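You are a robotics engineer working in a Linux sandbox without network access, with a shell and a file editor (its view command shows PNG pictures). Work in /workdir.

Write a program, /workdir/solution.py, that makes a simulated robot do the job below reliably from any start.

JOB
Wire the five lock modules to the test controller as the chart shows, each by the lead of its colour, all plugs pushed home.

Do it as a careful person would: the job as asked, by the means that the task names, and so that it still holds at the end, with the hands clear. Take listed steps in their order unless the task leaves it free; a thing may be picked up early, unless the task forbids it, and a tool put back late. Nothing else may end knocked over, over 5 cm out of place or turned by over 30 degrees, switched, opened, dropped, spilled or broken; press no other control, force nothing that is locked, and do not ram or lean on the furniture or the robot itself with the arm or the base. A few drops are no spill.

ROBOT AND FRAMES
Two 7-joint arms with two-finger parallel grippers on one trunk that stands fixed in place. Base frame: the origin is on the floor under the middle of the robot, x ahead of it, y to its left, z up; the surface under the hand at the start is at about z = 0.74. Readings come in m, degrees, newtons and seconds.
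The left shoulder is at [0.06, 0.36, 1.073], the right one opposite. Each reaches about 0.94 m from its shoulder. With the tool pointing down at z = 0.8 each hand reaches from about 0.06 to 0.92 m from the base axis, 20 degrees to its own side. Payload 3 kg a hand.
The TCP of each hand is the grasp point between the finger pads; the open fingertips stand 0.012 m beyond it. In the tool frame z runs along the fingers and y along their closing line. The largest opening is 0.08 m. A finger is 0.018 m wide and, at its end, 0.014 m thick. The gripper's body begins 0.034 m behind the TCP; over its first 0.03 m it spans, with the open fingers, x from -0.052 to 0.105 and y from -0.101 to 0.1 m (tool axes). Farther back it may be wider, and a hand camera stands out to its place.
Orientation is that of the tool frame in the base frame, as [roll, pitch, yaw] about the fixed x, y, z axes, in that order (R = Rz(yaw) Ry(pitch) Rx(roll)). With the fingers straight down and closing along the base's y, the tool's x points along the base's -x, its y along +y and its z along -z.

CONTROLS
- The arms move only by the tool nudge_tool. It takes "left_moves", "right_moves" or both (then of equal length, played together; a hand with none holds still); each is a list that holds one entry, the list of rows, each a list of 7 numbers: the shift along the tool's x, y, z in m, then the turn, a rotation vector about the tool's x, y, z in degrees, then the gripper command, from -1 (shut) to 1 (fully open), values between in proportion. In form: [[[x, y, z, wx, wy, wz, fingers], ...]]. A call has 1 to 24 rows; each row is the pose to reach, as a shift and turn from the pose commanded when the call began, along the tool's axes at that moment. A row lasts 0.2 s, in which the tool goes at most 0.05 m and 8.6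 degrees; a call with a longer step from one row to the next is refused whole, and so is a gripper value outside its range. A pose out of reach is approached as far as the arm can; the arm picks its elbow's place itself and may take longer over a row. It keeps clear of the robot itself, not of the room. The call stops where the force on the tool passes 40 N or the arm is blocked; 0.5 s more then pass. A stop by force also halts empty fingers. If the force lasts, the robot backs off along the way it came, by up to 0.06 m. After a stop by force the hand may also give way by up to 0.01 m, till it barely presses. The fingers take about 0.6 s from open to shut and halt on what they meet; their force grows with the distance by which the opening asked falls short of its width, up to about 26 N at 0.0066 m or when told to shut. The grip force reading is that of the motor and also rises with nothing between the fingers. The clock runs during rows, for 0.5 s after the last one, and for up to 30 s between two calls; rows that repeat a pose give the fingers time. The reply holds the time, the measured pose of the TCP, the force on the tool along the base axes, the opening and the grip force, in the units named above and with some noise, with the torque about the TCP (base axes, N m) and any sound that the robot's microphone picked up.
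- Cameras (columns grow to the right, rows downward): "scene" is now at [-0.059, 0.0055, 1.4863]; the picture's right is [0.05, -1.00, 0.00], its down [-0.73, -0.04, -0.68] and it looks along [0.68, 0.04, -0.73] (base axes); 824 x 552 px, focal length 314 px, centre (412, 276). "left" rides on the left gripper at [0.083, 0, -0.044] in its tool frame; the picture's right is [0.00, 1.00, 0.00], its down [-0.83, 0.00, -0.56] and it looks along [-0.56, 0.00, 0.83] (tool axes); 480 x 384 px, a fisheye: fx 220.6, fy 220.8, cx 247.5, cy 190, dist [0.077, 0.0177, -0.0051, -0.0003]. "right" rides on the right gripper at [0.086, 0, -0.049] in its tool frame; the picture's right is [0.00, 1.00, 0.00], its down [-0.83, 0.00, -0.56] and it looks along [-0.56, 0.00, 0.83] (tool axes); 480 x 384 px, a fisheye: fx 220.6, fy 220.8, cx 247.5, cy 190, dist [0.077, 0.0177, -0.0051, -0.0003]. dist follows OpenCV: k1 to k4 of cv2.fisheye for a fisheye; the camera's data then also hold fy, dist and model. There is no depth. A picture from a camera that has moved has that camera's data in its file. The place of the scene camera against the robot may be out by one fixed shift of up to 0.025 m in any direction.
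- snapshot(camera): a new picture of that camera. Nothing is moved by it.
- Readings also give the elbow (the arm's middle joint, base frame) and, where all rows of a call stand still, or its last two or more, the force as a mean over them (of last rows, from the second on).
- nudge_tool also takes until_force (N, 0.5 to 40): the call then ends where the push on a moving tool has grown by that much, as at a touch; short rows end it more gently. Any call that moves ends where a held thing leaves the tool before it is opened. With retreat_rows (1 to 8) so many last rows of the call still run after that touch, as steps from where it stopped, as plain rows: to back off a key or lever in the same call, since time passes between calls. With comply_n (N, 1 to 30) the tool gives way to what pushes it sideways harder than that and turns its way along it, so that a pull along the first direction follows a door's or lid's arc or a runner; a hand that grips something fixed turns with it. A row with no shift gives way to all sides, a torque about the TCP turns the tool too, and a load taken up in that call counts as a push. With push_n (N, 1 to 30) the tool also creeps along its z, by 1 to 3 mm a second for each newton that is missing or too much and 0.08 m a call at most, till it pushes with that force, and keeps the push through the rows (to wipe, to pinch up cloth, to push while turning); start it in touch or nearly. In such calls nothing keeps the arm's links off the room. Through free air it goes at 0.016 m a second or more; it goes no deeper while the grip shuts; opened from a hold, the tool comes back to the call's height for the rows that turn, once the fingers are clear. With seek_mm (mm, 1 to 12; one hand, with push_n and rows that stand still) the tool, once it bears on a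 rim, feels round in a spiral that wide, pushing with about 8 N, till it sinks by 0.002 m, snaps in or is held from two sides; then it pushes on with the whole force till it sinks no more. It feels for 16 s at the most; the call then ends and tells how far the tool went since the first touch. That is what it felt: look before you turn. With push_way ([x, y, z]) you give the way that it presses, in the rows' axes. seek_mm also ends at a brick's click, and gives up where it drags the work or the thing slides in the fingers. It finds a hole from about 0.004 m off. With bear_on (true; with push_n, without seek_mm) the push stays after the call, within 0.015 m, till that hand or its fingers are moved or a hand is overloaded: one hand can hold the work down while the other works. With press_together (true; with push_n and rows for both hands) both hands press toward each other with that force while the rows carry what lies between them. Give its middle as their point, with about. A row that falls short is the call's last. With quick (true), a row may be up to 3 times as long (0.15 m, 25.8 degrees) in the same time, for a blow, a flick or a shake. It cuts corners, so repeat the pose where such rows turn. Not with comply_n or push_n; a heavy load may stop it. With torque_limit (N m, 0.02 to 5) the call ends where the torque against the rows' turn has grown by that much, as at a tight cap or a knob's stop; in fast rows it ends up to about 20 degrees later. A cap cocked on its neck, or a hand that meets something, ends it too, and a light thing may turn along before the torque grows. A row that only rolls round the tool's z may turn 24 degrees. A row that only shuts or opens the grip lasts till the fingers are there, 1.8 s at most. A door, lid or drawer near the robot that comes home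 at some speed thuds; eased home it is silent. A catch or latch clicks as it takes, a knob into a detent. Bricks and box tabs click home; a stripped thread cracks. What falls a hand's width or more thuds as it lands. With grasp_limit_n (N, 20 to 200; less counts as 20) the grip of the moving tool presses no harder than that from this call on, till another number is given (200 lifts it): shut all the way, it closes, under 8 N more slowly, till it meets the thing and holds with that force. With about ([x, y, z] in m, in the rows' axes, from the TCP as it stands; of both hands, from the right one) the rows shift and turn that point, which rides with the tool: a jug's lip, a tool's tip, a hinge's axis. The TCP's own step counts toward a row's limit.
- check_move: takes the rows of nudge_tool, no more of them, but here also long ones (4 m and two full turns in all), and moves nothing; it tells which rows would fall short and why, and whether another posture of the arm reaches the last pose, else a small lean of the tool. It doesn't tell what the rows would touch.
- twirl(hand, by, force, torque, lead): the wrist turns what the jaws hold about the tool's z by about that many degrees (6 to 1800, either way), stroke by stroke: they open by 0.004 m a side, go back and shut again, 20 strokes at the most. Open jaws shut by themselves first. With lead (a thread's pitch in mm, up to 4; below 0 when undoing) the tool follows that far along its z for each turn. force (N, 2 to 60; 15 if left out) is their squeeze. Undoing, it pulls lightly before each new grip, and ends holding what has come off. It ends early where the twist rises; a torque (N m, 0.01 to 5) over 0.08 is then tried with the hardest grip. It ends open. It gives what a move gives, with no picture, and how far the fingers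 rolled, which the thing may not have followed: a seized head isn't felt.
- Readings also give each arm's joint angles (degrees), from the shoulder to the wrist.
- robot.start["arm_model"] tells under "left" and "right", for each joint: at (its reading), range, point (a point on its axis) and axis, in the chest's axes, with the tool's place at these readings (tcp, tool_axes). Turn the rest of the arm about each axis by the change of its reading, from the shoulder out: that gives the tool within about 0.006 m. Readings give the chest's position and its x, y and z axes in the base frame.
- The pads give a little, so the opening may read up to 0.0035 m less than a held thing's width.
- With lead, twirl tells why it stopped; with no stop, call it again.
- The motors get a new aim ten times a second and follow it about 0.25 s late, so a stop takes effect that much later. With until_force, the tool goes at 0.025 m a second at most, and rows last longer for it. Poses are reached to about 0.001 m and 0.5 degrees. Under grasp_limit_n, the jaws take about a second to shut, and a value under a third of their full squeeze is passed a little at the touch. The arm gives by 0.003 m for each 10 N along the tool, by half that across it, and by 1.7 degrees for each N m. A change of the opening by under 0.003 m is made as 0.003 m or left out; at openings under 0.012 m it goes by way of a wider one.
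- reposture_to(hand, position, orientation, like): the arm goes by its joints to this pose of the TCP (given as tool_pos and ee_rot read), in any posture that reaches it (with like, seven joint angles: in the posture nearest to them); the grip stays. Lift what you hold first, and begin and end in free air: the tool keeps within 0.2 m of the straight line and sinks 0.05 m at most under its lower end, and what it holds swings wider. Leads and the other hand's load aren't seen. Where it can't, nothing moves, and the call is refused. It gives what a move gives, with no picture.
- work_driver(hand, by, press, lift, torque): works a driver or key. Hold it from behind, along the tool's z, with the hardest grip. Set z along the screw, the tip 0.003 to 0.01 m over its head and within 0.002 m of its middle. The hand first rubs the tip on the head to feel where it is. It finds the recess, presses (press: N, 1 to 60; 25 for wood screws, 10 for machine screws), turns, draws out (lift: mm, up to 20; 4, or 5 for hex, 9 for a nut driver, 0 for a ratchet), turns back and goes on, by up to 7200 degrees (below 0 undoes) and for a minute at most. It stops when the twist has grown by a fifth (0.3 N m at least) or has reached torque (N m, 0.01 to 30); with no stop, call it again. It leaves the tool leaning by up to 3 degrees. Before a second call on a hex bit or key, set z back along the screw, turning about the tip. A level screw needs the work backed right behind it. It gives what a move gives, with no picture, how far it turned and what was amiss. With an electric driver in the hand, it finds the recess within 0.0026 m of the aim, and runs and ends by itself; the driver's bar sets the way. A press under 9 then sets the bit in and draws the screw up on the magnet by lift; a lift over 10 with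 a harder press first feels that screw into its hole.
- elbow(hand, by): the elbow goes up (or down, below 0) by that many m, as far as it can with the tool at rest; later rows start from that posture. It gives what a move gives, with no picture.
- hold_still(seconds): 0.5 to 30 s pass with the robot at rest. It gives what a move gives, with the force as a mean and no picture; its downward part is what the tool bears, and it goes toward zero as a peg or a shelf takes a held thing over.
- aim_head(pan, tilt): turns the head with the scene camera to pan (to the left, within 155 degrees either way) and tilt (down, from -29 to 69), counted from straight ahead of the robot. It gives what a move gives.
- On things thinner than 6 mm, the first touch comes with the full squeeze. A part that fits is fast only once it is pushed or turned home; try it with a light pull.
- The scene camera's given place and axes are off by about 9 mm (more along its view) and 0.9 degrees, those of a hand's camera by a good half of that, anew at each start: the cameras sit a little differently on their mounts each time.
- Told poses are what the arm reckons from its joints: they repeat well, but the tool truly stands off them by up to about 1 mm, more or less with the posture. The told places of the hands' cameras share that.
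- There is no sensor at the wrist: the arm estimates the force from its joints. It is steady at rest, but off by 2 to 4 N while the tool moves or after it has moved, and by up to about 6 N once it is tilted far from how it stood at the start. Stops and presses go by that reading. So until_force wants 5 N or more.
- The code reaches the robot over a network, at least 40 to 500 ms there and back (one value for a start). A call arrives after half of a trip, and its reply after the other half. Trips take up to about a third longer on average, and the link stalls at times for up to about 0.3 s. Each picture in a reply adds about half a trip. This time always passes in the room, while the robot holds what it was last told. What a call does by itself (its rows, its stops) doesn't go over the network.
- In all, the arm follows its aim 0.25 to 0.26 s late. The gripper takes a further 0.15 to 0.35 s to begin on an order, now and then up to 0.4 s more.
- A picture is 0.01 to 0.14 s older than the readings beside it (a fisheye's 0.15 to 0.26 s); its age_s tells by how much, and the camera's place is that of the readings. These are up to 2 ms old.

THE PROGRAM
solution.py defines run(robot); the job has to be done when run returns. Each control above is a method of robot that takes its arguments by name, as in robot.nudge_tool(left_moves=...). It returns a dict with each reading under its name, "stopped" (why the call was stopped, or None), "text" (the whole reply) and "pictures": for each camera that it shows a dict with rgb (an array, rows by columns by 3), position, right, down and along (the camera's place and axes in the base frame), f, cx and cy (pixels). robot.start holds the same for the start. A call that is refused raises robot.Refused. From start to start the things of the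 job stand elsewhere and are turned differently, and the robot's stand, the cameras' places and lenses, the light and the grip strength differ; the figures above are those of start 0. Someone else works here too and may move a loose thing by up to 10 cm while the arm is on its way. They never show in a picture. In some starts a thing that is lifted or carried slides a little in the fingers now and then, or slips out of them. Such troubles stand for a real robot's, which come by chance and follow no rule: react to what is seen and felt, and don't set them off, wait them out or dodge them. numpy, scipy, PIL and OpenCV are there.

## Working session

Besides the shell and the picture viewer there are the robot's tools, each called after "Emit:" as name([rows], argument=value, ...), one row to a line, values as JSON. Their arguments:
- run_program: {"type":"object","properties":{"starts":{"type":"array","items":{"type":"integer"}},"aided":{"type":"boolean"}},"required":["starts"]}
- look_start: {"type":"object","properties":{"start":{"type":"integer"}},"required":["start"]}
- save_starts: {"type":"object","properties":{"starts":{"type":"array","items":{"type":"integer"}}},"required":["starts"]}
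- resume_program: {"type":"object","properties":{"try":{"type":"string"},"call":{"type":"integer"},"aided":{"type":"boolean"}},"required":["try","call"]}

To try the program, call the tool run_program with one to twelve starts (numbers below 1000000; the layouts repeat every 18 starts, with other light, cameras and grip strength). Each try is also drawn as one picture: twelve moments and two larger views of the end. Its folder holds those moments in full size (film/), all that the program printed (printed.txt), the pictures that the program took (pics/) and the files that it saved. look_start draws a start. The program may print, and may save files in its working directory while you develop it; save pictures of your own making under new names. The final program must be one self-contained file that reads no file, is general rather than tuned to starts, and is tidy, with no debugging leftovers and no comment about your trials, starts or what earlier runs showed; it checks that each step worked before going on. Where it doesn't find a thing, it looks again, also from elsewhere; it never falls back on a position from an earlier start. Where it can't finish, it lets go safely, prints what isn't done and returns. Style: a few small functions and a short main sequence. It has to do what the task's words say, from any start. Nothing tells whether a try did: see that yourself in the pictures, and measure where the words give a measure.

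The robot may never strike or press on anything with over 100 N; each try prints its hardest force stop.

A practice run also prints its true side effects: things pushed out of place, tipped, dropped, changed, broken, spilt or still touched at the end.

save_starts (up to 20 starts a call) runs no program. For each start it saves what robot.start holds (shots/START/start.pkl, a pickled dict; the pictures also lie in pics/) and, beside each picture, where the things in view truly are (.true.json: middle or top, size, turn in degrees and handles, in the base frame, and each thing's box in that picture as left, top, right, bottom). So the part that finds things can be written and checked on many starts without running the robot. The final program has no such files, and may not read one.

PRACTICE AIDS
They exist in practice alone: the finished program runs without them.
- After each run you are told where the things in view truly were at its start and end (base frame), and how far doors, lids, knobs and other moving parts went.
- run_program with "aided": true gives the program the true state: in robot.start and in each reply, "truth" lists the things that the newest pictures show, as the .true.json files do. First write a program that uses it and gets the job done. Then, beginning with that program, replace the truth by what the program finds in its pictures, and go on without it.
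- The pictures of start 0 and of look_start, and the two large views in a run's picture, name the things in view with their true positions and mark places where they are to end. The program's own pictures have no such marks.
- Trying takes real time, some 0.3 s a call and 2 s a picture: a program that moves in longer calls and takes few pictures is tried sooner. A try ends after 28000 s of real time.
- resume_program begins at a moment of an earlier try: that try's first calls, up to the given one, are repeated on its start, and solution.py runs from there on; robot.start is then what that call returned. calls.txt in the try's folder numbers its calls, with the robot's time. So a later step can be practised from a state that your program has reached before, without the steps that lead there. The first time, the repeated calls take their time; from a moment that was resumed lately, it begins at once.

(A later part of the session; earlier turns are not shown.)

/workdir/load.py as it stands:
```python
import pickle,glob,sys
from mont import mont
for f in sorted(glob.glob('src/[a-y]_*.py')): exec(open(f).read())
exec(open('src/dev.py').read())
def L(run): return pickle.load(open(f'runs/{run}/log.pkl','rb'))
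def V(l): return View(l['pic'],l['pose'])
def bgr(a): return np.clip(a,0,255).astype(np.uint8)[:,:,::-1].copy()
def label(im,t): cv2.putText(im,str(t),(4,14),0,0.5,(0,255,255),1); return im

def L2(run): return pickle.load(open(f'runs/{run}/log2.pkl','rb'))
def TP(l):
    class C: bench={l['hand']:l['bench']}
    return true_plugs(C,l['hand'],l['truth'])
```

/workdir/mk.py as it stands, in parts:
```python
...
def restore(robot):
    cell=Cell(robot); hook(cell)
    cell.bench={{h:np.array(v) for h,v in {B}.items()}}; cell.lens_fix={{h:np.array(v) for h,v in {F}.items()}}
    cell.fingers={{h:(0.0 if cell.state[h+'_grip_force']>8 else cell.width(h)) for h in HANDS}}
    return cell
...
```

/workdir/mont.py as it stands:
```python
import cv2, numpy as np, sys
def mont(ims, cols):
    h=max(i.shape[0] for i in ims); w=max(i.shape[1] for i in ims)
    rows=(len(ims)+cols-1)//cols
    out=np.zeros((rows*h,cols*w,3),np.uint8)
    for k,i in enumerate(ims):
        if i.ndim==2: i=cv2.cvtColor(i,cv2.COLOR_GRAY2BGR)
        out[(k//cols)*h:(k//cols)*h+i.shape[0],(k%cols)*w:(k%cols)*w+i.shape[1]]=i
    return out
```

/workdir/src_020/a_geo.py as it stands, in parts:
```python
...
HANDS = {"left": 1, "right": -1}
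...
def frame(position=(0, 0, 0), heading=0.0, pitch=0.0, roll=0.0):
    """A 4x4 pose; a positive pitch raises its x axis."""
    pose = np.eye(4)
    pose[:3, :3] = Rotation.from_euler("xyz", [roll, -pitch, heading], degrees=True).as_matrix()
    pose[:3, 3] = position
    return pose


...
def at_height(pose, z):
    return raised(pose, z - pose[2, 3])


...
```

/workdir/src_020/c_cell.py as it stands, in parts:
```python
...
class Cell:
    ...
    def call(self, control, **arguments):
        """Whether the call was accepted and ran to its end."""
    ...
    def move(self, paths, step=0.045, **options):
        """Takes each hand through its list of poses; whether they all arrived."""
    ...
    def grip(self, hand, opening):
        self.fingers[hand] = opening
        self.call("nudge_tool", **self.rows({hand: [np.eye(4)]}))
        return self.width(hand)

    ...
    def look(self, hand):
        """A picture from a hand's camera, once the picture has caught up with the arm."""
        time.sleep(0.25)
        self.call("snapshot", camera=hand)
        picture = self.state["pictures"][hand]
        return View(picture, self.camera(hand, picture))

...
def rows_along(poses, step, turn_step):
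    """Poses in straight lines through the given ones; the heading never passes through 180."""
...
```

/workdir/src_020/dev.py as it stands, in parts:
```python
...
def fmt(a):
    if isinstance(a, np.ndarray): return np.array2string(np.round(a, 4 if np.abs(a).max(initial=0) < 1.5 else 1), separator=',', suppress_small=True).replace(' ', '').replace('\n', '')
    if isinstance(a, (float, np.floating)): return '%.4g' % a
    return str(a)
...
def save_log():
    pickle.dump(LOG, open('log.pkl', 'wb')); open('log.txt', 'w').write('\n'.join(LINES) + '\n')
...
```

```bash
cd /workdir && for s in 39 37 50 52; do python3 brief.py 021_start$s; done; for s in 39 37 50 52; do echo == $s; grep -B5 -A4 -i "force\|blocked" runs/021_start$s/log.txt | cut -c1-220; done
```

```text
021_start39
 unw-r
 25 #10 KEYPAD:l(-90,0)t12 down[1,0,2] w27 lay -182,209,7 h90
 46 #13 J4:r(90,0)t-0 w27 bo lay -148,-250,8 h-86
 66 #16 KEYPAD:l w15 J4:r w15 bo OK OK unw-l
123 #22 J3:l(-90,0)t-0 !88 row 1 : the force on the tool passed its limit at 40 N (t w27 lay -126,299,7 h87
144 #25 J3(1.0 -0.2 -3.2 h-0 p-8) POWER:r w15 J3:l w15 OK held(-0.3 -0.5 -2.9 h-1 p-6) OK
191 #31 FINGER:l w15 J2:r w15 bo !138 row 5 : the held thing left the tool;  [] lay -138,-390,6 h-90 unw-l unw-r
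230 #35 FINGER:l(0,-0.012)t12 c1.2 w15 J2:r w15 bo OK OK
280 #41 MOTOR:r [126,38,-82,156,62,42,89] w15 J1:l w15 held(1.1 0.0 3.8 h1 p4) OK OK unw-r
335 #47 DOOR:r w15 J5:l w15 OK OK unw-l unw-r
394 #53 DONE 10 []
021_start37
 unw-l unw-r
 35 #10 J4:r(90,0)t12 w27 lay -126,-439,7 h-89
 59 #13 KEYPAD:l(-90,0)t-0 w27 bo lay -126,79,7 h90
 82 #16 KEYPAD:l w15 J4:r w15 OK OK
136 #22 POWER:r(90,0)t-0 !86 row 1 : the force on the tool passed its limit at 40 N (t w27 lay -148,-229,7 h-89
163 #25 J3:l(-90,0)t-0 w27 lay -126,289,6 h87
186 #28 POWER:r w15 J3:l w15 bo OK OK
239 #34 FINGER:l w15 J2:r w15 OK OK
293 #40 DOOR:r w15 J5:l(0,0.012)t12 w15 OK OK
348 #46 MOTOR:r w15 J1:l [128,44,-85,160,69,44,69] w15 OK OK unw-l
411 #52 DONE 10 []
021_start50
 unw-r
 32 #10 J4:r(90,0)t-0 !26 row 1 : the force on the tool passed its limit at 40 N (t w27 !29 row 6 : the held thing left the tool;  [] lay -149,-350,28 h-89
 51 #13 KEYPAD:l(-90,0)t-0 w27 lay -160,180,6 h90
 74 #16 KEYPAD:l w15 J4:r w15 OK OK
126 #22 J2:r(180,0)t-0 w15 lay -126,-400,7 h-89
151 #25 FINGER:l(0,0.024)t12 c1.7 w15 J2:r w15 bo OK held(-0.7 -0.8 2.6 h-0 p8) FAIL 7.0 F[-29. -6. 5.] FAIL 2.9 F[-4. -1. 2.] lay -127,-149,8 h-90 unw-r
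232 #31 J2:l w15 feel OK unw-l
279 #35 POWER:r(0,0.024)t12 w15 J3:l w15 !166 row 4 : the held thing left the tool;  [] lay -137,-279,6 h-90 unw-l unw-r
324 #39 POWER:r w15 J3:l(0,-0.012)t12 c1.0 w15 bo !192 row 10 : the force on the tool passed its limit at 62 N  lay -137,-319,7 h-90 unw-r
367 #43 J3:r(180,0)t-0 w15 lay -125,59,8 h88 unw-r
401 #46 J3:r(0,0.012)t12 c2.9 w15 bo lay -126,199,6 h89
429 #49 POWER:r w15 J3:l w15 OK OK
478 #55 MOTOR:r w15 J1:l w15 bo OK OK unw-r
538 #61 DOOR:r [109,37,-78,150,59,40,82] w15 J5:l w15 OK OK unw-l unw-r
604 #67 DONE 10 []
021_start52
 19 #10 FINGER:l(-90,0)t12 w27 lay -148,99,7 h90
 41 #13 J2:r(90,0)t12 w27 lay -127,-420,9 h-87
 61 #16 FINGER:l w15 J2:r w15 bo OK OK
110 #22 J3:l(-90,0)t-0 !82 row 1 : the force on the tool passed its limit at 40 N (t w27 lay -126,299,7 h90
130 #25 POWER:r(90,0)t12 w27 lay -126,-230,7 h-89
150 #28 J4:r(90,0)t-0 w27 lay -126,-330,9 h-89
170 #31 POWER:r w15 J3:l w15 bo !131 row 10 : the held thing left the tool;  [] lay -138,-270,7 h-89
202 #35 POWER:r w15 J3:l(0,0.024)t12 c2.9 w15 bo OK OK
249 #41 KEYPAD:l(180,0)t-0 w15 lay -126,179,7 h89
270 #44 KEYPAD:l w15 J4:r w15 OK OK
316 #50 DOOR:r w15 J5:l w15 !226 row 4 : the held thing left the tool;  [] FAIL 4.3 F[-29. -0. 6.] FAIL 2.0 F[-6. 0. 2.] lay -126,-170,7 h-86
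374 #55 DOOR:r w15 J5:l(0,0.012)t12 c1.0 w15 feel OK OK
422 #61 MOTOR:r w15 J1:l w15 OK OK
468 #67 DONE 10 []
== 39
[117.8] unwind left [-68,-27,72,128,26,78,-10]
[123.1] survey #22  FINGER:-120,138,81/1.1 J2:-148,-382,-92/1.4 J1:-132,246,89/1.4 MOTOR:-217,-262,-99/1.4 J5:-162,152,87/1.2 DOOR:-190,-366,-89/1.1 J3:-88,206,80/1.4 POWER:-157,-303,-81/1.4 in 2 min 1.01
[127.5] close #24 J3 1.48 (0.5 0.2 -1.2 h0 p-0)
[127.5] grip J3 left (-90, 0) t-0 1.5 False [0,10,7,149,-4,17,1]
[132.1] down [0.0878,-0.067,1.2553]
[132.1]    call 88 nudge_tool stopped in row 1 (left hand): the force on the tool passed its limit at 40 N (the readings are from after the   []
[133.3] width 0.0269
[138.7] lay [-0.1265,0.2999,0.0075] [87.1,-0.,-0.3]
[143.7] survey #25  FINGER:-124,141,81/1.1 J2:-148,-381,-92/1.4 J1:-135,245,88/1.1 MOTOR:-217,-264,-99/1.3 J5:-162,153,87/1.1 DOOR:-190,-367,-89/1.1 J3:-127,300,91/1.4 POWER:-156,-219,-91/1.5 in 2 min 1.04
[148.6] close #27 POWER 1.53 (0.2 -0.7 0.4 h0 p-0)
== 37
[128.6] pushed plain 0.2 snap
[136.3] survey #22  FINGER:-142,135,90/1.5 J2:-138,-387,-91/1.3 J1:-219,143,93/1.4 MOTOR:-189,-379,-87/1.3 J5:-154,234,86/1.2 DOOR:-165,-288,-90/1.2 J3:-84,266,88/1.4 POWER:-106,-256,-92/1.4 in 2 min 1.03
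[142.7] close #24 POWER 1.47 (0.3 1.7 0.6 h-0 p-0)
[142.7] grip POWER right (90, 0) t-0 1.501 False [13,12,10,144,3,22,-68]
[149.4] down [0.4221,0.0483,0.7407]
[149.4]    call 86 nudge_tool stopped in row 1 (right hand): the force on the tool passed its limit at 40 N (the readings are from after the  []
[150.6] width 0.0268
[156.6] lay [-0.1482,-0.2294,0.0073] [-89.6,-0.1,0.1]
[162.6] survey #25  FINGER:-142,137,90/1.5 J2:-138,-387,-90/1.3 J1:-219,143,94/1.4 MOTOR:-189,-379,-86/1.3 J5:-154,234,87/1.2 DOOR:-166,-286,-90/1.2 J3:-85,264,86/1.4 POWER:-153,-241,-116/1.4 in 2 min 1.03
[167.6] close #27 J3 1.48 (0.9 -0.9 -0.4 h0 p-0)
== 50
[ 26.2] unwind right [-87,22,107,127,-16,75,30]
[ 32.5] survey #10  FINGER:-130,126,98/1.4 J2:-97,-391,-89/1.3 J1:-142,104,105/1.3 MOTOR:-192,-402,-90/1.3 KEYPAD:-73,168,92/1.3 J4:-60,-354,-88/1.2 J5:-217,293,97/1.2 DOOR:-163,-223,-89/1.2 J3:-120,285,90/1.4 POWER:-138
[ 37.8] close #12 J4 1.32 (0.5 -0.0 0.9 h-2 p-0)
[ 37.8] grip J4 right (90, 0) t-0 1.789 False [0,12,0,145,1,19,-4]
[ 41.9] down [0.3856,-0.2486,0.3155]
[ 41.9]    call 26 nudge_tool stopped in row 1 (right hand): the force on the tool passed its limit at 40 N (the readings are from after the  []
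[ 43.1] width 0.0269
[ 44.4]    call 29 nudge_tool stopped in row 6 (right hand): the held thing left the tool; the commanded pose is now the measured one  []
[ 46.7] lay [-0.1491,-0.3501,0.0281] [-89.8,-0.,0.]
[ 51.3] survey #13  FINGER:-129,126,97/1.4 J2:-97,-391,-89/1.3 J1:-142,105,105/1.3 MOTOR:-192,-399,-90/1.3 KEYPAD:-73,162,90/1.3 J4:-145,-352,-99/1.3 J5:-217,291,97/1.2 DOOR:-163,-223,-89/1.2 J3:-120,285,91/1.4 POWER:-13
--
[335.3] width 0.015
[335.3] grip J3 left (0, -0.012) t12 1.006 True [26,8,-8,149,-7,24,114]
[339.5] down [-0.3069,-0.3567,0.4181]
[340.9] width 0.015
[340.9] backout J3
[342.6]    call 192 nudge_tool stopped in row 10 (left hand): the force on the tool passed its limit at 62 N (the readings are from after the  []
[350.5] lay [-0.1379,-0.3197,0.0079] [-90.3,-0.,0.]
[360.5] unwind right [132,12,-119,127,13,74,5]
[367.4] survey #43  J1:-139,114,93/1.4 MOTOR:-192,-402,-90/1.3 J5:-217,293,97/1.2 DOOR:-160,-210,-103/1.1 J3:-121,194,97/1.5 POWER:-136,-322,-90/1.4 in 4 min 1.00
[373.1] close #45 J3 1.49 (1.2 -0.3 0.9 h1 p-0)
== 52
[102.9] pushed plain 0.2 snap
[110.4] survey #22  J1:-210,167,86/1.3 MOTOR:-177,-354,-86/1.3 KEYPAD:-117,192,94/1.3 J4:-90,-327,-87/1.2 J5:-156,357,90/1.1 DOOR:-157,-165,-88/1.1 J3:-72,303,88/1.4 POWER:-54,-217,-79/1.4 in 2 min 1.00
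[114.8] close #24 J3 1.47 (0.7 1.2 0.1 h0 p-0)
[114.8] grip J3 left (-90, 0) t-0 1.5 False [18,24,-15,127,13,26,-8]
[118.4] down [0.3267,0.2788,0.3032]
[118.4]    call 82 nudge_tool stopped in row 1 (left hand): the force on the tool passed its limit at 40 N (the readings are from after the   []
[119.5] width 0.0269
[125.0] lay [-0.1269,0.2997,0.0074] [90.1,0.,-0.2]
[129.9] survey #25  J1:-213,167,88/1.3 MOTOR:-177,-352,-84/1.3 KEYPAD:-117,192,96/1.3 J4:-90,-327,-87/1.2 J5:-157,354,88/1.1 DOOR:-157,-165,-89/1.1 J3:-126,302,97/1.4 POWER:-54,-213,-80/1.4 in 2 min 1.00
[133.8] close #27 POWER 1.45 (1.1 -0.9 -0.0 h-1 p-0)
```

```bash
cd /workdir && sed -n '/^\[279/,/^\[368/p' runs/021_start50/log.txt | cut -c1-260 | head -50; sed -n 186,196p runs/021_start50/calls.txt | cut -c1-250; cat close.py orth.py; ls runs/021_start50 runs/021_start50/film
```

```text
[279.1] survey #35  J1:-138,110,101/1.4 MOTOR:-192,-402,-90/1.3 J5:-217,291,97/1.2 DOOR:-163,-223,-90/1.1 J3:-120,287,90/1.4 POWER:-141,-235,-86/1.4 in 4 min 1.00
[285.0] close #37 POWER 1.53 (-0.2 0.3 0.9 h-0 p-0)
[285.0] close #38 J3 1.55 (1.4 0.9 0.7 h0 p-0)
[285.0] grip POWER right (0, 0.024) t12 0.992 True [12,6,4,154,-12,22,113]
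[291.7] down [-0.3877,-0.1024,0.5777]
[293.0] width 0.0147
[293.0] grip J3 left (0, 0) t12 0 True [22,7,-9,151,-7,23,109]
[296.6] down [-0.2533,-0.5566,-0.0819]
[298.0] width 0.015
[299.5]    call 166 nudge_tool stopped in row 4 (left hand): the held thing left the tool; the commanded pose is now the measured one  []
[305.7] lay [-0.1379,-0.2793,0.0066] [-90.3,0.1,-0.1]
[314.1] unwind left [62,-3,-40,124,4,72,21]
[317.8] unwind right [99,-33,-76,126,-25,78,38]
[323.6] survey #39  J1:-139,113,96/1.4 MOTOR:-192,-400,-90/1.3 J5:-217,291,96/1.2 DOOR:-160,-210,-103/1.2 J3:-121,239,88/1.3 POWER:-136,-282,-92/1.4 in 4 min 1.00
[328.9] close #41 POWER 1.55 (-0.2 0.7 0.9 h-0 p-0)
[328.9] close #42 J3 1.41 (0.3 0.3 0.7 h2 p-0)
[328.9] grip POWER right (0, 0) t12 0.4 True [8,5,1,155,-11,21,112]
[334.0] down [-0.0593,-0.0958,0.3777]
[335.3] width 0.015
[335.3] grip J3 left (0, -0.012) t12 1.006 True [26,8,-8,149,-7,24,114]
[339.5] down [-0.3069,-0.3567,0.4181]
[340.9] width 0.015
[340.9] backout J3
[342.6]    call 192 nudge_tool stopped in row 10 (left hand): the force on the tool passed its limit at 62 N (the readings are from after the  []
[350.5] lay [-0.1379,-0.3197,0.0079] [-90.3,-0.,0.]
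[360.5] unwind right [132,12,-119,127,13,74,5]
[367.4] survey #43  J1:-139,114,93/1.4 MOTOR:-192,-402,-90/1.3 J5:-217,293,97/1.2 DOOR:-160,-210,-103/1.1 J3:-121,194,97/1.5 POWER:-136,-322,-90/1.4 in 4 min 1.00
[373.1] close #45 J3 1.49 (1.2 -0.3 0.9 h1 p-0)
[373.1] grip J3 right (180, 0) t-0 1.659 False [85,50,-39,91,33,55,119]
[378.1] down [0.2626,0.5251,-0.6845]
[379.9] width 0.0147
[385.9] lay [-0.1257,0.0598,0.0081] [88.5,-0.1,-0.2]
[396.2] unwind right [67,-10,-51,128,-3,72,20]
[401.3] survey #46  J1:-141,117,89/1.3 MOTOR:-192,-402,-90/1.3 J5:-217,291,97/1.2 DOOR:-160,-213,-101/1.2 J3:-126,81,111/1.4 POWER:-136,-324,-88/1.4 in 4 min 1.00
[407.7] close #48 J3 1.51 (1.2 -1.5 0.9 h-1 p-0)
[407.7] grip J3 right (0, 0.012) t12 2.864 False [19,30,26,119,-17,33,-55]
[413.5] down [0.7571,-0.4386,0.3777]
[415.5] width 0.0147
[415.5] backout J3
[421.9] lay [-0.1263,0.1996,0.0067] [89.,0.1,0.1]
[428.9] survey #49  J1:-141,117,91/1.4 MOTOR:-192,-399,-91/1.3 J5:-217,293,97/1.2 DOOR:-160,-213,-101/1.2 J3:-126,200,81/1.4 POWER:-133,-292,-93/1.4 in 4 min 1.00
[434.1] close #51 POWER 1.54 (-0.3 1.6 0.9 h-1 p-0)
[434.1] close #52 J3 1.56 (0.2 0.8 0.7 h-0 p-0)
[434.1] grip POWER right (0, 0) t12 0.8 True [12,5,-4,155,-10,22,110]
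[439.2] down [0.3211,0.72,0.2777]
[440.4] width 0.015
[440.4] grip J3 left (0, 0) t12 0.8 True [59,12,-33,148,6,24,101]
[444.0] down [0.7263,0.4785,0.4181]
[445.3] width 0.015
[450.7] held #53 (0.4 -0.1 2.2 h-0 p-0) sock [-0.2,0.] j [1,0,-10,-1]
186 335.3 s nudge_tool
187 336.8 s nudge_tool
188 339.5 s nudge_tool
189 340.9 s nudge_tool
190 342.6 s nudge_tool
191 342.8 s check_move
192 345.4 s nudge_tool
193 345.9 s check_move
194 348.6 s nudge_tool
195 350.5 s nudge_tool
196 351.6 s nudge_tool
# usage: close.py run k,k,k [run k,k ...] -> orthos round the hand of close looks
exec(open('load.py').read())
a=sys.argv[1:]; ims=[]
for r,ks in zip(a[::2],a[1::2]):
    g=L(r)
    for k in map(int,ks.split(',')):
        l=g[k]; x,y=l['grip'][:2,3]
        im=bgr(V(l).sample(flat(x-np.arange(-0.07,0.07,0.0005),y-np.arange(-0.07,0.07,0.0005),0.008)))
        ims.append(label(im,f'{r[4:]} #{k} {l["hand"][0]} {x*1000:.0f},{y*1000:.0f}'))
cv2.imwrite('v/a.png',mont(ims,5))
# usage: orth.py run k [run k ...]  -> merged survey orthos in v/a.png
exec(open('load.py').read())
a=sys.argv[1:]; ims=[]; cache={}
for r,k in zip(a[::2],a[1::2]):
    g=cache.setdefault(r,None) or L(r); cache[r]=g; k=int(k)
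    if k<0: k=[i for i,l in enumerate(g) if l['tag']=='survey' and l['hand']=='left'][k]
    xs=np.arange(0.03,-0.30,-0.0012)
    im=np.hstack([bgr(V(g[k]).sample(flat(xs,np.arange(0.40,-0.02,-0.0012),0.006))),bgr(V(g[k+1]).sample(flat(xs,np.arange(-0.02,-0.46,-0.0012),0.006)))])
    ims.append(label(im,f'{r} #{k} t={g[k]["time"]:.0f}'))
cv2.imwrite('v/a.png',mont(ims,2 if len(ims)>1 else 1))
runs/021_start50:
calls.txt
film
film.png
log.pkl
log.txt
pics
printed.txt
solution.py

runs/021_start50/film:
00_0s.png
01_21s.png
02_43s.png
03_81s.png
04_104s.png
05_135s.png
06_169s.png
07_221s.png
08_285s.png
09_394s.png
10_490s.png
11_606s.png
```

```bash
cd /workdir && cat load.py; python3 close.py 021_start50 37,38,41,42,45 && cp v/a.png v/b.png && python3 orth.py 021_start50 35 021_start50 39 021_start50 43
```

```text
import pickle,glob,sys
from mont import mont
for f in sorted(glob.glob('src/[a-y]_*.py')): exec(open(f).read())
exec(open('src/dev.py').read())
def L(run): return pickle.load(open(f'runs/{run}/log.pkl','rb'))
def V(l): return View(l['pic'],l['pose'])
def bgr(a): return np.clip(a,0,255).astype(np.uint8)[:,:,::-1].copy()
def label(im,t): cv2.putText(im,str(t),(4,14),0,0.5,(0,255,255),1); return im

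def L2(run): return pickle.load(open(f'runs/{run}/log2.pkl','rb'))
def TP(l):
    class C: bench={l['hand']:l['bench']}
    return true_plugs(C,l['hand'],l['truth'])
```

View /workdir/v/b.png

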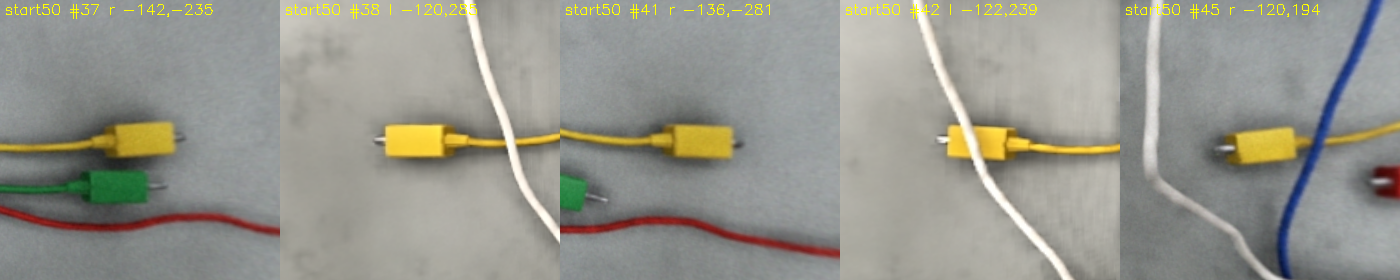

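View /workdir/v/a.png

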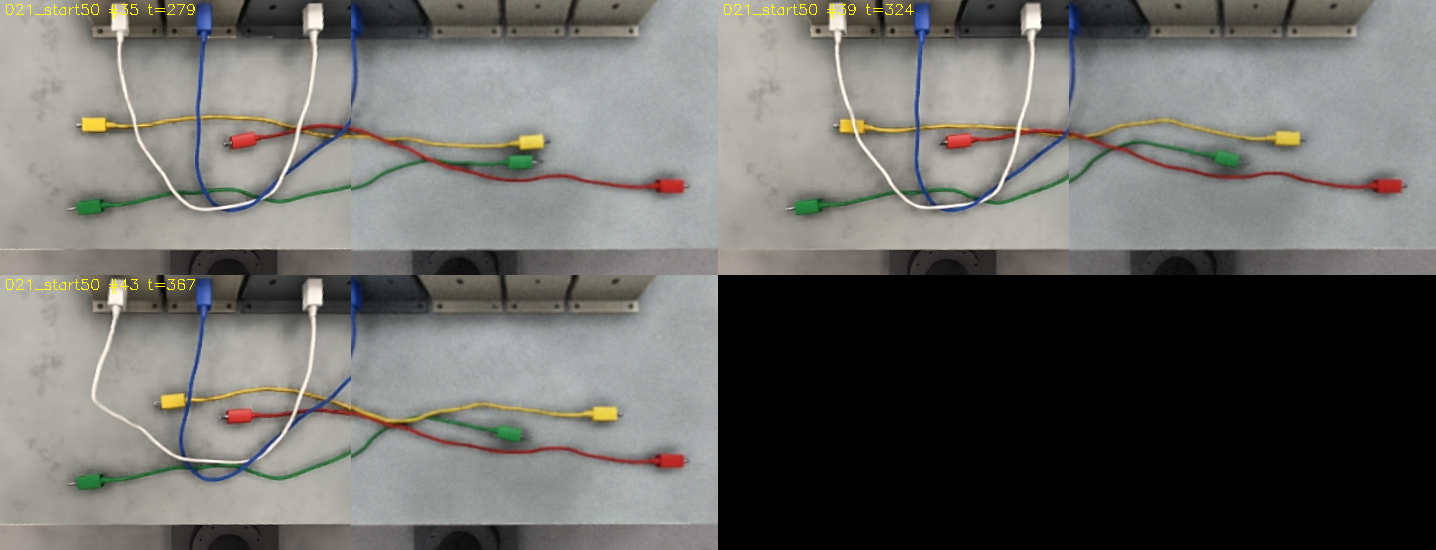

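```bash
cd /workdir && cat mk.py; cat x.py; sed -n 182,191p runs/021_start50/calls.txt; sed -n 80,90p runs/021_start37/calls.txt; grep -n "cal " runs/021_start50/log.txt | tail -2;  grep -n "cal " runs/021_start37/log.txt | tail -2
```

```text
# usage: mk.py run test.py -> solution.py with that run's calibration
exec(open('load.py').read())
g=L(sys.argv[1]); B={};F={}
for l in g: B[l['hand']]=l['bench'].tolist(); F[l['hand']]=(inv(inv(l['bench'])@told_pose(l['pic']))@l['pose']).tolist()
src=''.join(open(f).read() for f in sorted(glob.glob('src/[a-y]_*.py')))+open('src/dev.py').read()
src+=f'''
MAX_STEPS=12
def restore(robot):
    cell=Cell(robot); hook(cell)
    cell.bench={{h:np.array(v) for h,v in {B}.items()}}; cell.lens_fix={{h:np.array(v) for h,v in {F}.items()}}
    cell.fingers={{h:(0.0 if cell.state[h+'_grip_force']>8 else cell.width(h)) for h in HANDS}}
    return cell
'''+open(sys.argv[2]).read()
open('solution.py','w').write(src)
def run(robot):
    cell, job = restore(robot), Progress()
    job.home = set(SOCKETS) - {'J4', 'KEYPAD'}
    job.places['KEYPAD'] = frame((-0.267, 0.266, 0)); job.places['J4'] = frame((-0.159, -0.156, 0))
    try:
        wire(cell, job)
    except GiveUp as e:
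        print(e)
    finally:
        dbg("DONE", len(job.home), sorted(SOCKETS.keys() - job.home))
        save_log()
182 329.3 s snapshot
183 329.9 s snapshot
184 331.9 s nudge_tool
185 334.0 s nudge_tool
186 335.3 s nudge_tool
187 336.8 s nudge_tool
188 339.5 s nudge_tool
189 340.9 s nudge_tool
190 342.6 s nudge_tool
191 342.8 s check_move
80 136.9 s snapshot
81 137.5 s snapshot
82 142.7 s nudge_tool
83 143.2 s snapshot
84 147.0 s nudge_tool
85 149.4 s nudge_tool
86 150.6 s nudge_tool
87 152.2 s nudge_tool
88 153.0 s check_move
89 154.7 s nudge_tool
90 156.6 s nudge_tool
8:[ 19.6] cal left 17 0.04045 [-1.4,0.2,-12.] [-0.2095,-0.0418,0.1455] [594.,-12.,740.7] 0.07776
9:[ 19.6] cal right 16 0.1169 [0.6,-4.8,-1.3] [-0.0097,-0.0158,-0.2424] [595.2,-12.6,740.9] -0.1176
8:[ 20.3] cal left 16 0.057 [2.8,-0.7,-6.2] [-0.3361,0.028,0.1542] [595.2,88.4,739.6] 0.06212
9:[ 20.3] cal right 15 0.04101 [-0.2,-1.,-10.] [0.0932,-0.5719,0.2035] [595.,87.,740.6] -0.0746
```

```bash
cd /workdir && cat > x.py <<'E'
def run(robot):
    cell = restore(robot)
    def show(tag):
        s = cell.state
        print(tag, *[(h, fmt(cell.pose(h)[:3, 3] * 1000), s[h + '_force'], s[h + '_grip_width'], s[h + '_grip_force']) for h in HANDS], s.get('stopped'))
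    show('start')
    if cell.fingers['left'] == 0:
        cell.look('left')
        here = cell.pose('left'); back = frame((0, -0.03, 0.003)) @ here
        for k, pose in enumerate(rows_along([here, back, at_height(back, 0.07)], 0.008, 8)):
            cell.move({'left': [pose]}, step=0.012); show(k)
            if k in (3, 7, 10): cell.look('left')
    else:
        cell.call('hold_still', seconds=0.6); show('rest')
        cell.look('right')
        for o in (0.034, 0.030, 0.027, 0.0):
            cell.grip('right', o); show(o)
        cell.call('hold_still', seconds=0.6); show('rest')
    save_log()
E
python3 mk.py 021_start50 x.py
```

```text
(no output)
```

Emit:
resume_program(try="021_start50", call=189, aided=true)

```text
start 50: the program ran to its end; ended at 352 s after 13 calls; force stops 1, the hardest at 40 N; side effects: rig yellow lead b is still touched; rig white lead is still touched; picture: runs/022_start50/film.png
truly, at the start (base frame, m): white lead middle [0.484, -0.146, 0.743]; white plug middle [0.464, 0.112, 0.746], turned 5.0 degrees; white plug middle [0.496, -0.403, 0.746], turned -180.0 degrees; red lead middle [0.435, -0.159, 0.745]; red plug middle [0.451, 0.09, 0.746], turned 16.0 degrees; red plug middle [0.4, -0.414, 0.746], turned 180.0 degrees; blue lead middle [0.528, -0.105, 0.742]; blue plug middle [0.52, 0.156, 0.746], turned 2.0 degrees; blue plug middle [0.533, -0.365, 0.746], turned -178.0 degrees; green lead middle [0.403, 0.022, 0.742]; green plug middle [0.375, 0.282, 0.746], turned 6.0 degrees; green plug middle [0.429, -0.237, 0.746], turned -179.0 degrees; yellow lead middle [0.477, 0.012, 0.744]; yellow plug middle [0.474, 0.273, 0.746], turned 0.0 degrees; yellow plug middle [0.456, -0.246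, 0.746], turned 168.0 degrees; wiring chart middle [0.855, 0.021, 0.923], turned -98.0 degrees
truly, at the end (base frame, m): white lead middle [0.458, 0.114, 0.769]; white plug middle [0.58, 0.236, 0.776], turned -89.0 degrees; white plug middle [0.58, 0.03, 0.776], turned -89.0 degrees; red lead middle [0.431, -0.156, 0.744]; red plug middle [0.454, 0.1, 0.746], turned 6.0 degrees; red plug middle [0.4, -0.414, 0.746], turned 180.0 degrees; blue lead middle [0.453, 0.061, 0.755]; blue plug middle [0.58, 0.146, 0.776], turned -90.0 degrees; blue plug middle [0.58, -0.054, 0.776], turned -90.0 degrees; green lead middle [0.409, 0.027, 0.742]; green plug middle [0.375, 0.282, 0.746], turned 6.0 degrees; green plug middle [0.433, -0.223, 0.746], turned 167.0 degrees; yellow lead middle [0.474, -0.037, 0.742]; yellow plug middle [0.48, 0.214, 0.746], turned 12.0 degrees; yellow plug middle [0.457, -0.293, 0.746], turned 178.0 degrees; wiring chart middle [0.855, 0.021, 0.923], turned -98.0 degrees
start ('left', '[-123.6,233.,19.8]', [-1.9, 1.1, -0.1], 0.015, 27.4) ('right', '[-137.2,-275.,17.]', [0.1, 0.7, -0.1], 0.015, 26.6) None
0 ('left', '[-123.8,225.7,20.]', [-1.9, 1.4, -1.2], 0.015, 27.9) ('right', '[-137.1,-275.,17.]', [0.0, 0.6, 0.0], 0.015, 26.8) None
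1 ('left', '[-122.9,218.1,20.8]', [-1.5, 1.4, -0.9], 0.015, 27.2) ('right', '[-137.1,-275.,17.]', [0.4, 0.9, 0.0], 0.015, 27.0) None
2 ('left', '[-123.7,209.7,23.1]', [-1.8, 0.8, 3.0], 0.0029, 27.1) ('right', '[-137.2,-275.1,17.]', [0.9, 1.2, 0.4], 0.015, 27.0) None
3 ('left', '[-124.1,203.8,21.9]', [0.2, 1.9, -1.2], 0.0029, 26.9) ('right', '[-137.1,-275.,17.]', [1.0, 1.1, 0.4], 0.015, 26.8) None
4 ('left', '[-123.9,202.9,30.5]', [-0.4, 1.4, -1.8], 0.0029, 26.8) ('right', '[-137.1,-275.1,17.]', [0.9, 1.1, 0.5], 0.015, 26.9) None
5 ('left', '[-123.2,202.6,38.9]', [0.4, 1.0, -0.7], 0.0026, 27.0) ('right', '[-137.1,-275.2,17.]', [0.9, 0.9, 0.5], 0.015, 27.4) None
6 ('left', '[-124.,202.9,46.3]', [-0.3, 1.8, -1.5], 0.0029, 27.5) ('right', '[-137.1,-275.1,17.]', [1.0, 1.0, 0.5], 0.015, 27.4) None
7 ('left', '[-123.3,203.6,54.1]', [-0.2, 1.8, -1.8], 0.0029, 26.8) ('right', '[-137.1,-275.1,17.]', [0.9, 1.0, 0.5], 0.015, 27.1) None
8 ('left', '[-123.1,203.1,62.2]', [-0.9, 2.3, -1.0], 0.0029, 27.1) ('right', '[-137.1,-274.9,17.]', [0.6, 1.6, 0.4], 0.015, 26.5) None
9 ('left', '[-123.3,203.4,69.4]', [0.1, 2.1, -2.9], 0.0029, 26.6) ('right', '[-137.,-274.9,17.2]', [0.2, 1.9, 0.3], 0.015, 26.5) None
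```

```bash
cd /workdir && python3 mk.py 021_start37 x.py
```

```text
(no output)
```

Emit:
resume_program(try="021_start37", call=85, aided=true)

```text
start 37: the program ran to its end; ended at 159 s after 7 calls; force stops 0; side effects: rig yellow lead b is still touched; picture: runs/023_start37/film.png
truly, at the start (base frame, m): white lead middle [0.455, -0.038, 0.742]; white plug middle [0.451, 0.223, 0.746], turned 1.0 degrees; white plug middle [0.456, -0.298, 0.746], turned -179.0 degrees; red lead middle [0.391, -0.031, 0.742]; red plug middle [0.374, 0.23, 0.746], turned 3.0 degrees; red plug middle [0.405, -0.291, 0.746], turned -176.0 degrees; blue lead middle [0.538, -0.011, 0.742]; blue plug middle [0.534, 0.25, 0.746], turned 0.0 degrees; blue plug middle [0.537, -0.271, 0.746], turned -180.0 degrees; green lead middle [0.434, 0.061, 0.742]; green plug middle [0.439, 0.324, 0.746], turned -4.0 degrees; green plug middle [0.428, -0.202, 0.746], turned 179.0 degrees; yellow lead middle [0.501, 0.093, 0.742]; yellow plug middle [0.51, 0.353, 0.746], turned -2.0 degrees; yellow plug middle [0.488, -0.168, 0.746], turned 178.0 degrees; wiring chart middle [0.824, 0.002, 0.923], turned -93.0 degrees
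truly, at the end (base frame, m): white lead middle [0.453, -0.038, 0.742]; white plug middle [0.451, 0.223, 0.746], turned 1.0 degrees; white plug middle [0.455, -0.298, 0.746], turned 179.0 degrees; red lead middle [0.391, -0.031, 0.742]; red plug middle [0.374, 0.23, 0.746], turned 3.0 degrees; red plug middle [0.405, -0.291, 0.746], turned -176.0 degrees; blue lead middle [0.499, 0.086, 0.756]; blue plug middle [0.58, 0.246, 0.776], turned -90.0 degrees; blue plug middle [0.58, 0.046, 0.776], turned -90.0 degrees; green lead middle [0.434, 0.061, 0.742]; green plug middle [0.439, 0.324, 0.746], turned -4.0 degrees; green plug middle [0.428, -0.202, 0.746], turned 179.0 degrees; yellow lead middle [0.501, 0.093, 0.742]; yellow plug middle [0.51, 0.353, 0.746], turned -3.0 degrees; yellow plug middle [0.488, -0.168, 0.746], turned 178.0 degrees; wiring chart middle [0.824, 0.002, 0.923], turned -93.0 degrees
start ('left', '[-60.6,450.,200.4]', [-0.5, -1.0, 1.5], 0.0246, 0.0) ('right', '[-104.9,-255.7,21.]', [0.1, 0.2, 2.3], 0.0378, 0.0) None
rest ('left', '[-60.6,449.9,200.4]', [-0.6, -1.0, 1.5], 0.0246, 0.1) ('right', '[-104.8,-255.7,21.]', [0.1, 0.4, 2.5], 0.0378, 0.4) None
0.034 ('left', '[-60.6,450.,200.4]', [-0.4, -1.0, 1.6], 0.0246, 0.1) ('right', '[-104.8,-255.2,21.1]', [-0.3, 1.6, 2.7], 0.034, 0.4) None
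0.03 ('left', '[-60.6,450.,200.4]', [-0.5, -1.0, 1.5], 0.0246, 0.1) ('right', '[-104.2,-254.9,21.3]', [0.6, 1.8, 4.0], 0.0304, 1.2) None
0.027 ('left', '[-60.5,450.,200.4]', [-0.5, -1.0, 1.5], 0.0246, 0.0) ('right', '[-104.3,-255.5,21.7]', [0.6, 1.3, 1.1], 0.0268, 33.5) stopped in row 1 (right hand): the held thing left the tool; the commanded pose is now the measured one
0.0 ('left', '[-60.5,449.9,200.4]', [-0.6, -1.0, 1.6], 0.0246, 0.1) ('right', '[-104.3,-255.2,21.7]', [0.8, 1.6, 0.1], 0.0268, 33.7) None
rest ('left', '[-60.5,449.9,200.4]', [-0.6, -1.1, 1.5], 0.0246, 0.1) ('right', '[-104.3,-255.2,21.7]', [0.7, 1.8, -0.1], 0.0268, 32.9) None
```

```bash
cd /workdir && cat > x.py <<'E'
def run(robot):
    cell = restore(robot)
    hand = min(HANDS, key=lambda h: cell.pose(h)[2, 3])
    def show(tag):
        s = cell.state
        print(tag, fmt(cell.pose(hand)[:3, 3] * 1000), s[hand + '_force'], s[hand + '_grip_width'], s[hand + '_grip_force'], str(s.get('stopped'))[:80])
    show('start')
    for o in (0.030, 0.0):
        cell.grip(hand, o); show(o)
    cell.move({hand: [at_height(cell.pose(hand), 0.045)]}, step=0.012, until_force=20); show('lifted')
E
python3 mk.py 021_start37 x.py; sed -n 23,27p runs/021_start50/calls.txt; sed -n 85,89p runs/021_start39/calls.txt; sed -n 79,83p runs/021_start52/calls.txt
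```

```text
23 38.2 s snapshot
24 39.8 s nudge_tool
25 41.9 s nudge_tool
26 43.1 s nudge_tool
27 44.4 s nudge_tool
85 127.9 s snapshot
86 130.1 s nudge_tool
87 132.1 s nudge_tool
88 133.3 s nudge_tool
89 134.5 s nudge_tool
79 115.1 s snapshot
80 116.4 s nudge_tool
81 118.4 s nudge_tool
82 119.5 s nudge_tool
83 121.3 s nudge_tool
```

Emit:
resume_program(try="021_start37", call=85, aided=true)

```text
start 37: the program ran to its end; ended at 154 s after 3 calls; force stops 0; side effects: rig yellow lead b is still touched; picture: runs/024_start37/film.png
truly, at the start (base frame, m): white lead middle [0.455, -0.038, 0.742]; white plug middle [0.451, 0.223, 0.746], turned 1.0 degrees; white plug middle [0.456, -0.298, 0.746], turned -179.0 degrees; red lead middle [0.391, -0.031, 0.742]; red plug middle [0.374, 0.23, 0.746], turned 3.0 degrees; red plug middle [0.405, -0.291, 0.746], turned -176.0 degrees; blue lead middle [0.538, -0.011, 0.742]; blue plug middle [0.534, 0.25, 0.746], turned 0.0 degrees; blue plug middle [0.537, -0.271, 0.746], turned -180.0 degrees; green lead middle [0.434, 0.061, 0.742]; green plug middle [0.439, 0.324, 0.746], turned -4.0 degrees; green plug middle [0.428, -0.202, 0.746], turned 179.0 degrees; yellow lead middle [0.501, 0.093, 0.742]; yellow plug middle [0.51, 0.353, 0.746], turned -2.0 degrees; yellow plug middle [0.488, -0.168, 0.746], turned 178.0 degrees; wiring chart middle [0.824, 0.002, 0.923], turned -93.0 degrees
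truly, at the end (base frame, m): white lead middle [0.453, -0.038, 0.742]; white plug middle [0.451, 0.223, 0.746], turned 1.0 degrees; white plug middle [0.455, -0.298, 0.746], turned 179.0 degrees; red lead middle [0.391, -0.031, 0.742]; red plug middle [0.374, 0.23, 0.746], turned 3.0 degrees; red plug middle [0.405, -0.291, 0.746], turned -176.0 degrees; blue lead middle [0.499, 0.086, 0.756]; blue plug middle [0.58, 0.246, 0.776], turned -90.0 degrees; blue plug middle [0.58, 0.046, 0.776], turned -90.0 degrees; green lead middle [0.434, 0.061, 0.742]; green plug middle [0.439, 0.324, 0.746], turned -4.0 degrees; green plug middle [0.428, -0.202, 0.746], turned 179.0 degrees; yellow lead middle [0.501, 0.091, 0.745]; yellow plug middle [0.51, 0.352, 0.746], turned -2.0 degrees; yellow plug middle [0.487, -0.168, 0.767], turned 178.0 degrees; wiring chart middle [0.824, 0.002, 0.923], turned -93.0 degrees
start [-104.9,-255.7,21.] [0.1, 0.2, 2.3] 0.0378 0.0 None
0.03 [-104.3,-255.,21.2] [1.5, 2.6, 2.5] 0.03 0.4 None
0.0 [-104.4,-255.4,21.6] [0.2, -0.4, 3.6] 0.0268 35.0 None
lifted [-105.3,-255.6,42.9] [1.4, -0.9, -2.6] 0.0268 34.8 None
```

```bash
cd /workdir && python3 mk.py 021_start50 x.py
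```

```text
(no output)
```

Emit:
resume_program(try="021_start50", call=25, aided=true)

```text
start 50: the program ran to its end; ended at 46 s after 3 calls; force stops 0; side effects: rig blue lead b is still touched; picture: runs/025_start50/film.png
truly, at the start (base frame, m): white lead middle [0.484, -0.146, 0.743]; white plug middle [0.464, 0.112, 0.746], turned 5.0 degrees; white plug middle [0.496, -0.403, 0.746], turned -180.0 degrees; red lead middle [0.435, -0.159, 0.745]; red plug middle [0.451, 0.09, 0.746], turned 16.0 degrees; red plug middle [0.4, -0.414, 0.746], turned 180.0 degrees; blue lead middle [0.528, -0.105, 0.742]; blue plug middle [0.52, 0.156, 0.746], turned 2.0 degrees; blue plug middle [0.533, -0.365, 0.746], turned -178.0 degrees; green lead middle [0.403, 0.022, 0.742]; green plug middle [0.375, 0.282, 0.746], turned 6.0 degrees; green plug middle [0.429, -0.237, 0.746], turned -179.0 degrees; yellow lead middle [0.477, 0.012, 0.744]; yellow plug middle [0.474, 0.273, 0.746], turned 0.0 degrees; yellow plug middle [0.456, -0.246, 0.746], turned 168.0 degrees; wiring chart middle [0.855, 0.021, 0.923], turned -98.0 degrees
truly, at the end (base frame, m): white lead middle [0.484, -0.146, 0.743]; white plug middle [0.464, 0.112, 0.746], turned 5.0 degrees; white plug middle [0.496, -0.403, 0.746], turned -180.0 degrees; red lead middle [0.435, -0.159, 0.745]; red plug middle [0.451, 0.09, 0.746], turned 16.0 degrees; red plug middle [0.4, -0.414, 0.746], turned 180.0 degrees; blue lead middle [0.527, -0.105, 0.747]; blue plug middle [0.52, 0.156, 0.746], turned 2.0 degrees; blue plug middle [0.533, -0.365, 0.769], turned -179.0 degrees; green lead middle [0.403, 0.022, 0.742]; green plug middle [0.375, 0.282, 0.746],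 turned 6.0 degrees; green plug middle [0.429, -0.237, 0.746], turned -179.0 degrees; yellow lead middle [0.477, 0.012, 0.744]; yellow plug middle [0.474, 0.273, 0.746], turned 0.0 degrees; yellow plug middle [0.456, -0.246, 0.746], turned 168.0 degrees
start [-61.2,-353.2,20.6] [-0.6, -0.6, 1.8] 0.0384 0.0 None
0.03 [-61.,-352.9,21.] [-0.6, 1.1, 3.9] 0.0307 1.4 None
0.0 [-60.9,-354.1,21.3] [-1.0, 0.5, 4.8] 0.0269 27.3 None
lifted [-61.6,-353.2,43.9] [0.8, 0.5, 0.4] 0.0269 27.1 None
```

```bash
cd /workdir && python3 mk.py 021_start39 x.py
```

```text
(no output)
```

Emit:
resume_program(try="021_start39", call=87, aided=true)

```text
start 39: the program ran to its end; ended at 136 s after 3 calls; force stops 0; side effects: rig yellow lead a is still touched; picture: runs/026_start39/film.png
truly, at the start (base frame, m): white lead middle [0.462, -0.034, 0.743]; white plug middle [0.473, 0.226, 0.746], turned -3.0 degrees; white plug middle [0.445, -0.293, 0.746], turned 178.0 degrees; red lead middle [0.421, 0.08, 0.742]; red plug middle [0.463, 0.334, 0.746], turned -1.0 degrees; red plug middle [0.375, -0.174, 0.746], turned 170.0 degrees; blue lead middle [0.535, 0.007, 0.742]; blue plug middle [0.548, 0.267, 0.746], turned -3.0 degrees; blue plug middle [0.519, -0.253, 0.746], turned 177.0 degrees; green lead middle [0.419, -0.021, 0.743]; green plug middle [0.433, 0.242, 0.746], turned -3.0 degrees; green plug middle [0.402, -0.282, 0.746], turned -179.0 degrees; yellow lead middle [0.449, 0.042, 0.743]; yellow plug middle [0.507, 0.294, 0.746], turned -10.0 degrees; yellow plug middle [0.436, -0.214, 0.746], turned -170.0 degrees; wiring chart middle [0.82, -0.045, 0.923], turned -85.0 degrees
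truly, at the end (base frame, m): white lead middle [0.462, -0.034, 0.743]; white plug middle [0.473, 0.226, 0.746], turned -3.0 degrees; white plug middle [0.445, -0.293, 0.746], turned 178.0 degrees; red lead middle [0.421, 0.08, 0.742]; red plug middle [0.463, 0.334, 0.746], turned -1.0 degrees; red plug middle [0.375, -0.175, 0.746], turned 170.0 degrees; blue lead middle [0.449, 0.147, 0.755]; blue plug middle [0.58, 0.246, 0.775], turned -90.0 degrees; blue plug middle [0.58, 0.046, 0.776], turned -90.0 degrees; green lead middle [0.419, -0.02, 0.743]; green plug middle [0.433, 0.242, 0.746], turned -3.0 degrees; green plug middle [0.402, -0.282, 0.746], turned -179.0 degrees; yellow lead middle [0.45, 0.042, 0.745]; yellow plug middle [0.507, 0.294, 0.766], turned -11.0 degrees; yellow plug middle [0.436, -0.215, 0.746], turned -170.0 degrees; wiring chart middle [0.82, -0.045, 0.923], turned -85.0 degrees
start [-86.9,206.9,22.1] [-0.2, 1.1, 4.9] 0.0381 0.1 None
0.03 [-86.8,205.6,22.2] [-1.3, -1.0, 5.6] 0.0306 1.9 None
0.0 [-87.1,206.3,22.9] [-1.1, 0.0, 6.1] 0.0269 23.9 None
lifted [-87.5,206.7,42.4] [0.1, -0.8, -0.1] 0.0269 24.1 None
```

```bash
cd /workdir && python3 mk.py 021_start52 x.py
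```

```text
(no output)
```

Emit:
resume_program(try="021_start52", call=81, aided=true)

```text
start 52: the program ran to its end; ended at 122 s after 3 calls; force stops 1, the hardest at 40 N; side effects: rig yellow lead a is still touched; picture: runs/027_start52/film.png
truly, at the start (base frame, m): white lead middle [0.669, -0.116, 0.743]; white plug middle [0.655, 0.145, 0.746], turned 3.0 degrees; white plug middle [0.68, -0.376, 0.746], turned -177.0 degrees; red lead middle [0.502, -0.056, 0.742]; red plug middle [0.483, 0.204, 0.746], turned 4.0 degrees; red plug middle [0.517, -0.316, 0.746], turned -176.0 degrees; blue lead middle [0.593, -0.031, 0.742]; blue plug middle [0.577, 0.229, 0.746], turned 3.0 degrees; blue plug middle [0.605, -0.291, 0.746], turned -177.0 degrees; green lead middle [0.539, 0.135, 0.742]; green plug middle [0.538, 0.398, 0.746], turned 0.0 degrees; green plug middle [0.537, -0.128, 0.746], turned -180.0 degrees; yellow lead middle [0.621, 0.081, 0.742]; yellow plug middle [0.623, 0.341, 0.746], turned -2.0 degrees; yellow plug middle [0.641, -0.179, 0.746], turned -168.0 degrees; wiring chart middle [0.89, 0.053, 0.923], turned -88.0 degrees
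truly, at the end (base frame, m): white lead middle [0.553, 0.167, 0.754]; white plug middle [0.681, 0.286, 0.776], turned -90.0 degrees; white plug middle [0.68, 0.08, 0.775], turned -90.0 degrees; red lead middle [0.5, -0.056, 0.742]; red plug middle [0.482, 0.204, 0.746], turned -3.0 degrees; red plug middle [0.517, -0.316, 0.746], turned -176.0 degrees; blue lead middle [0.596, -0.03, 0.742]; blue plug middle [0.577, 0.229, 0.746], turned 3.0 degrees; blue plug middle [0.605, -0.291, 0.746], turned -177.0 degrees; green lead middle [0.539, 0.135, 0.742]; green plug middle [0.538, 0.398, 0.746], turned 0.0 degrees; green plug middle [0.537, -0.128, 0.746], turned -178.0 degrees; yellow lead middle [0.621, 0.081, 0.747]; yellow plug middle [0.623, 0.341, 0.768], turned -2.0 degrees; yellow plug middle [0.641, -0.178, 0.746], turned -169.0 degrees; wiring chart middle [0.89, 0.053, 0.923], turned -88.0 degrees
start [-71.9,304.4,20.9] [0.1, -0.3, 3.9] 0.038 0.4 None
0.03 [-72.3,303.2,21.5] [0.7, 0.0, 2.3] 0.0299 0.0 stopped in row 1 (left hand): the force on the tool passed its limit at 40 N (th
0.0 [-72.5,303.1,21.7] [0.1, -0.6, 2.7] 0.0269 26.4 None
lifted [-72.4,303.3,44.] [0.0, 0.4, 1.0] 0.0269 26.2 None
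```

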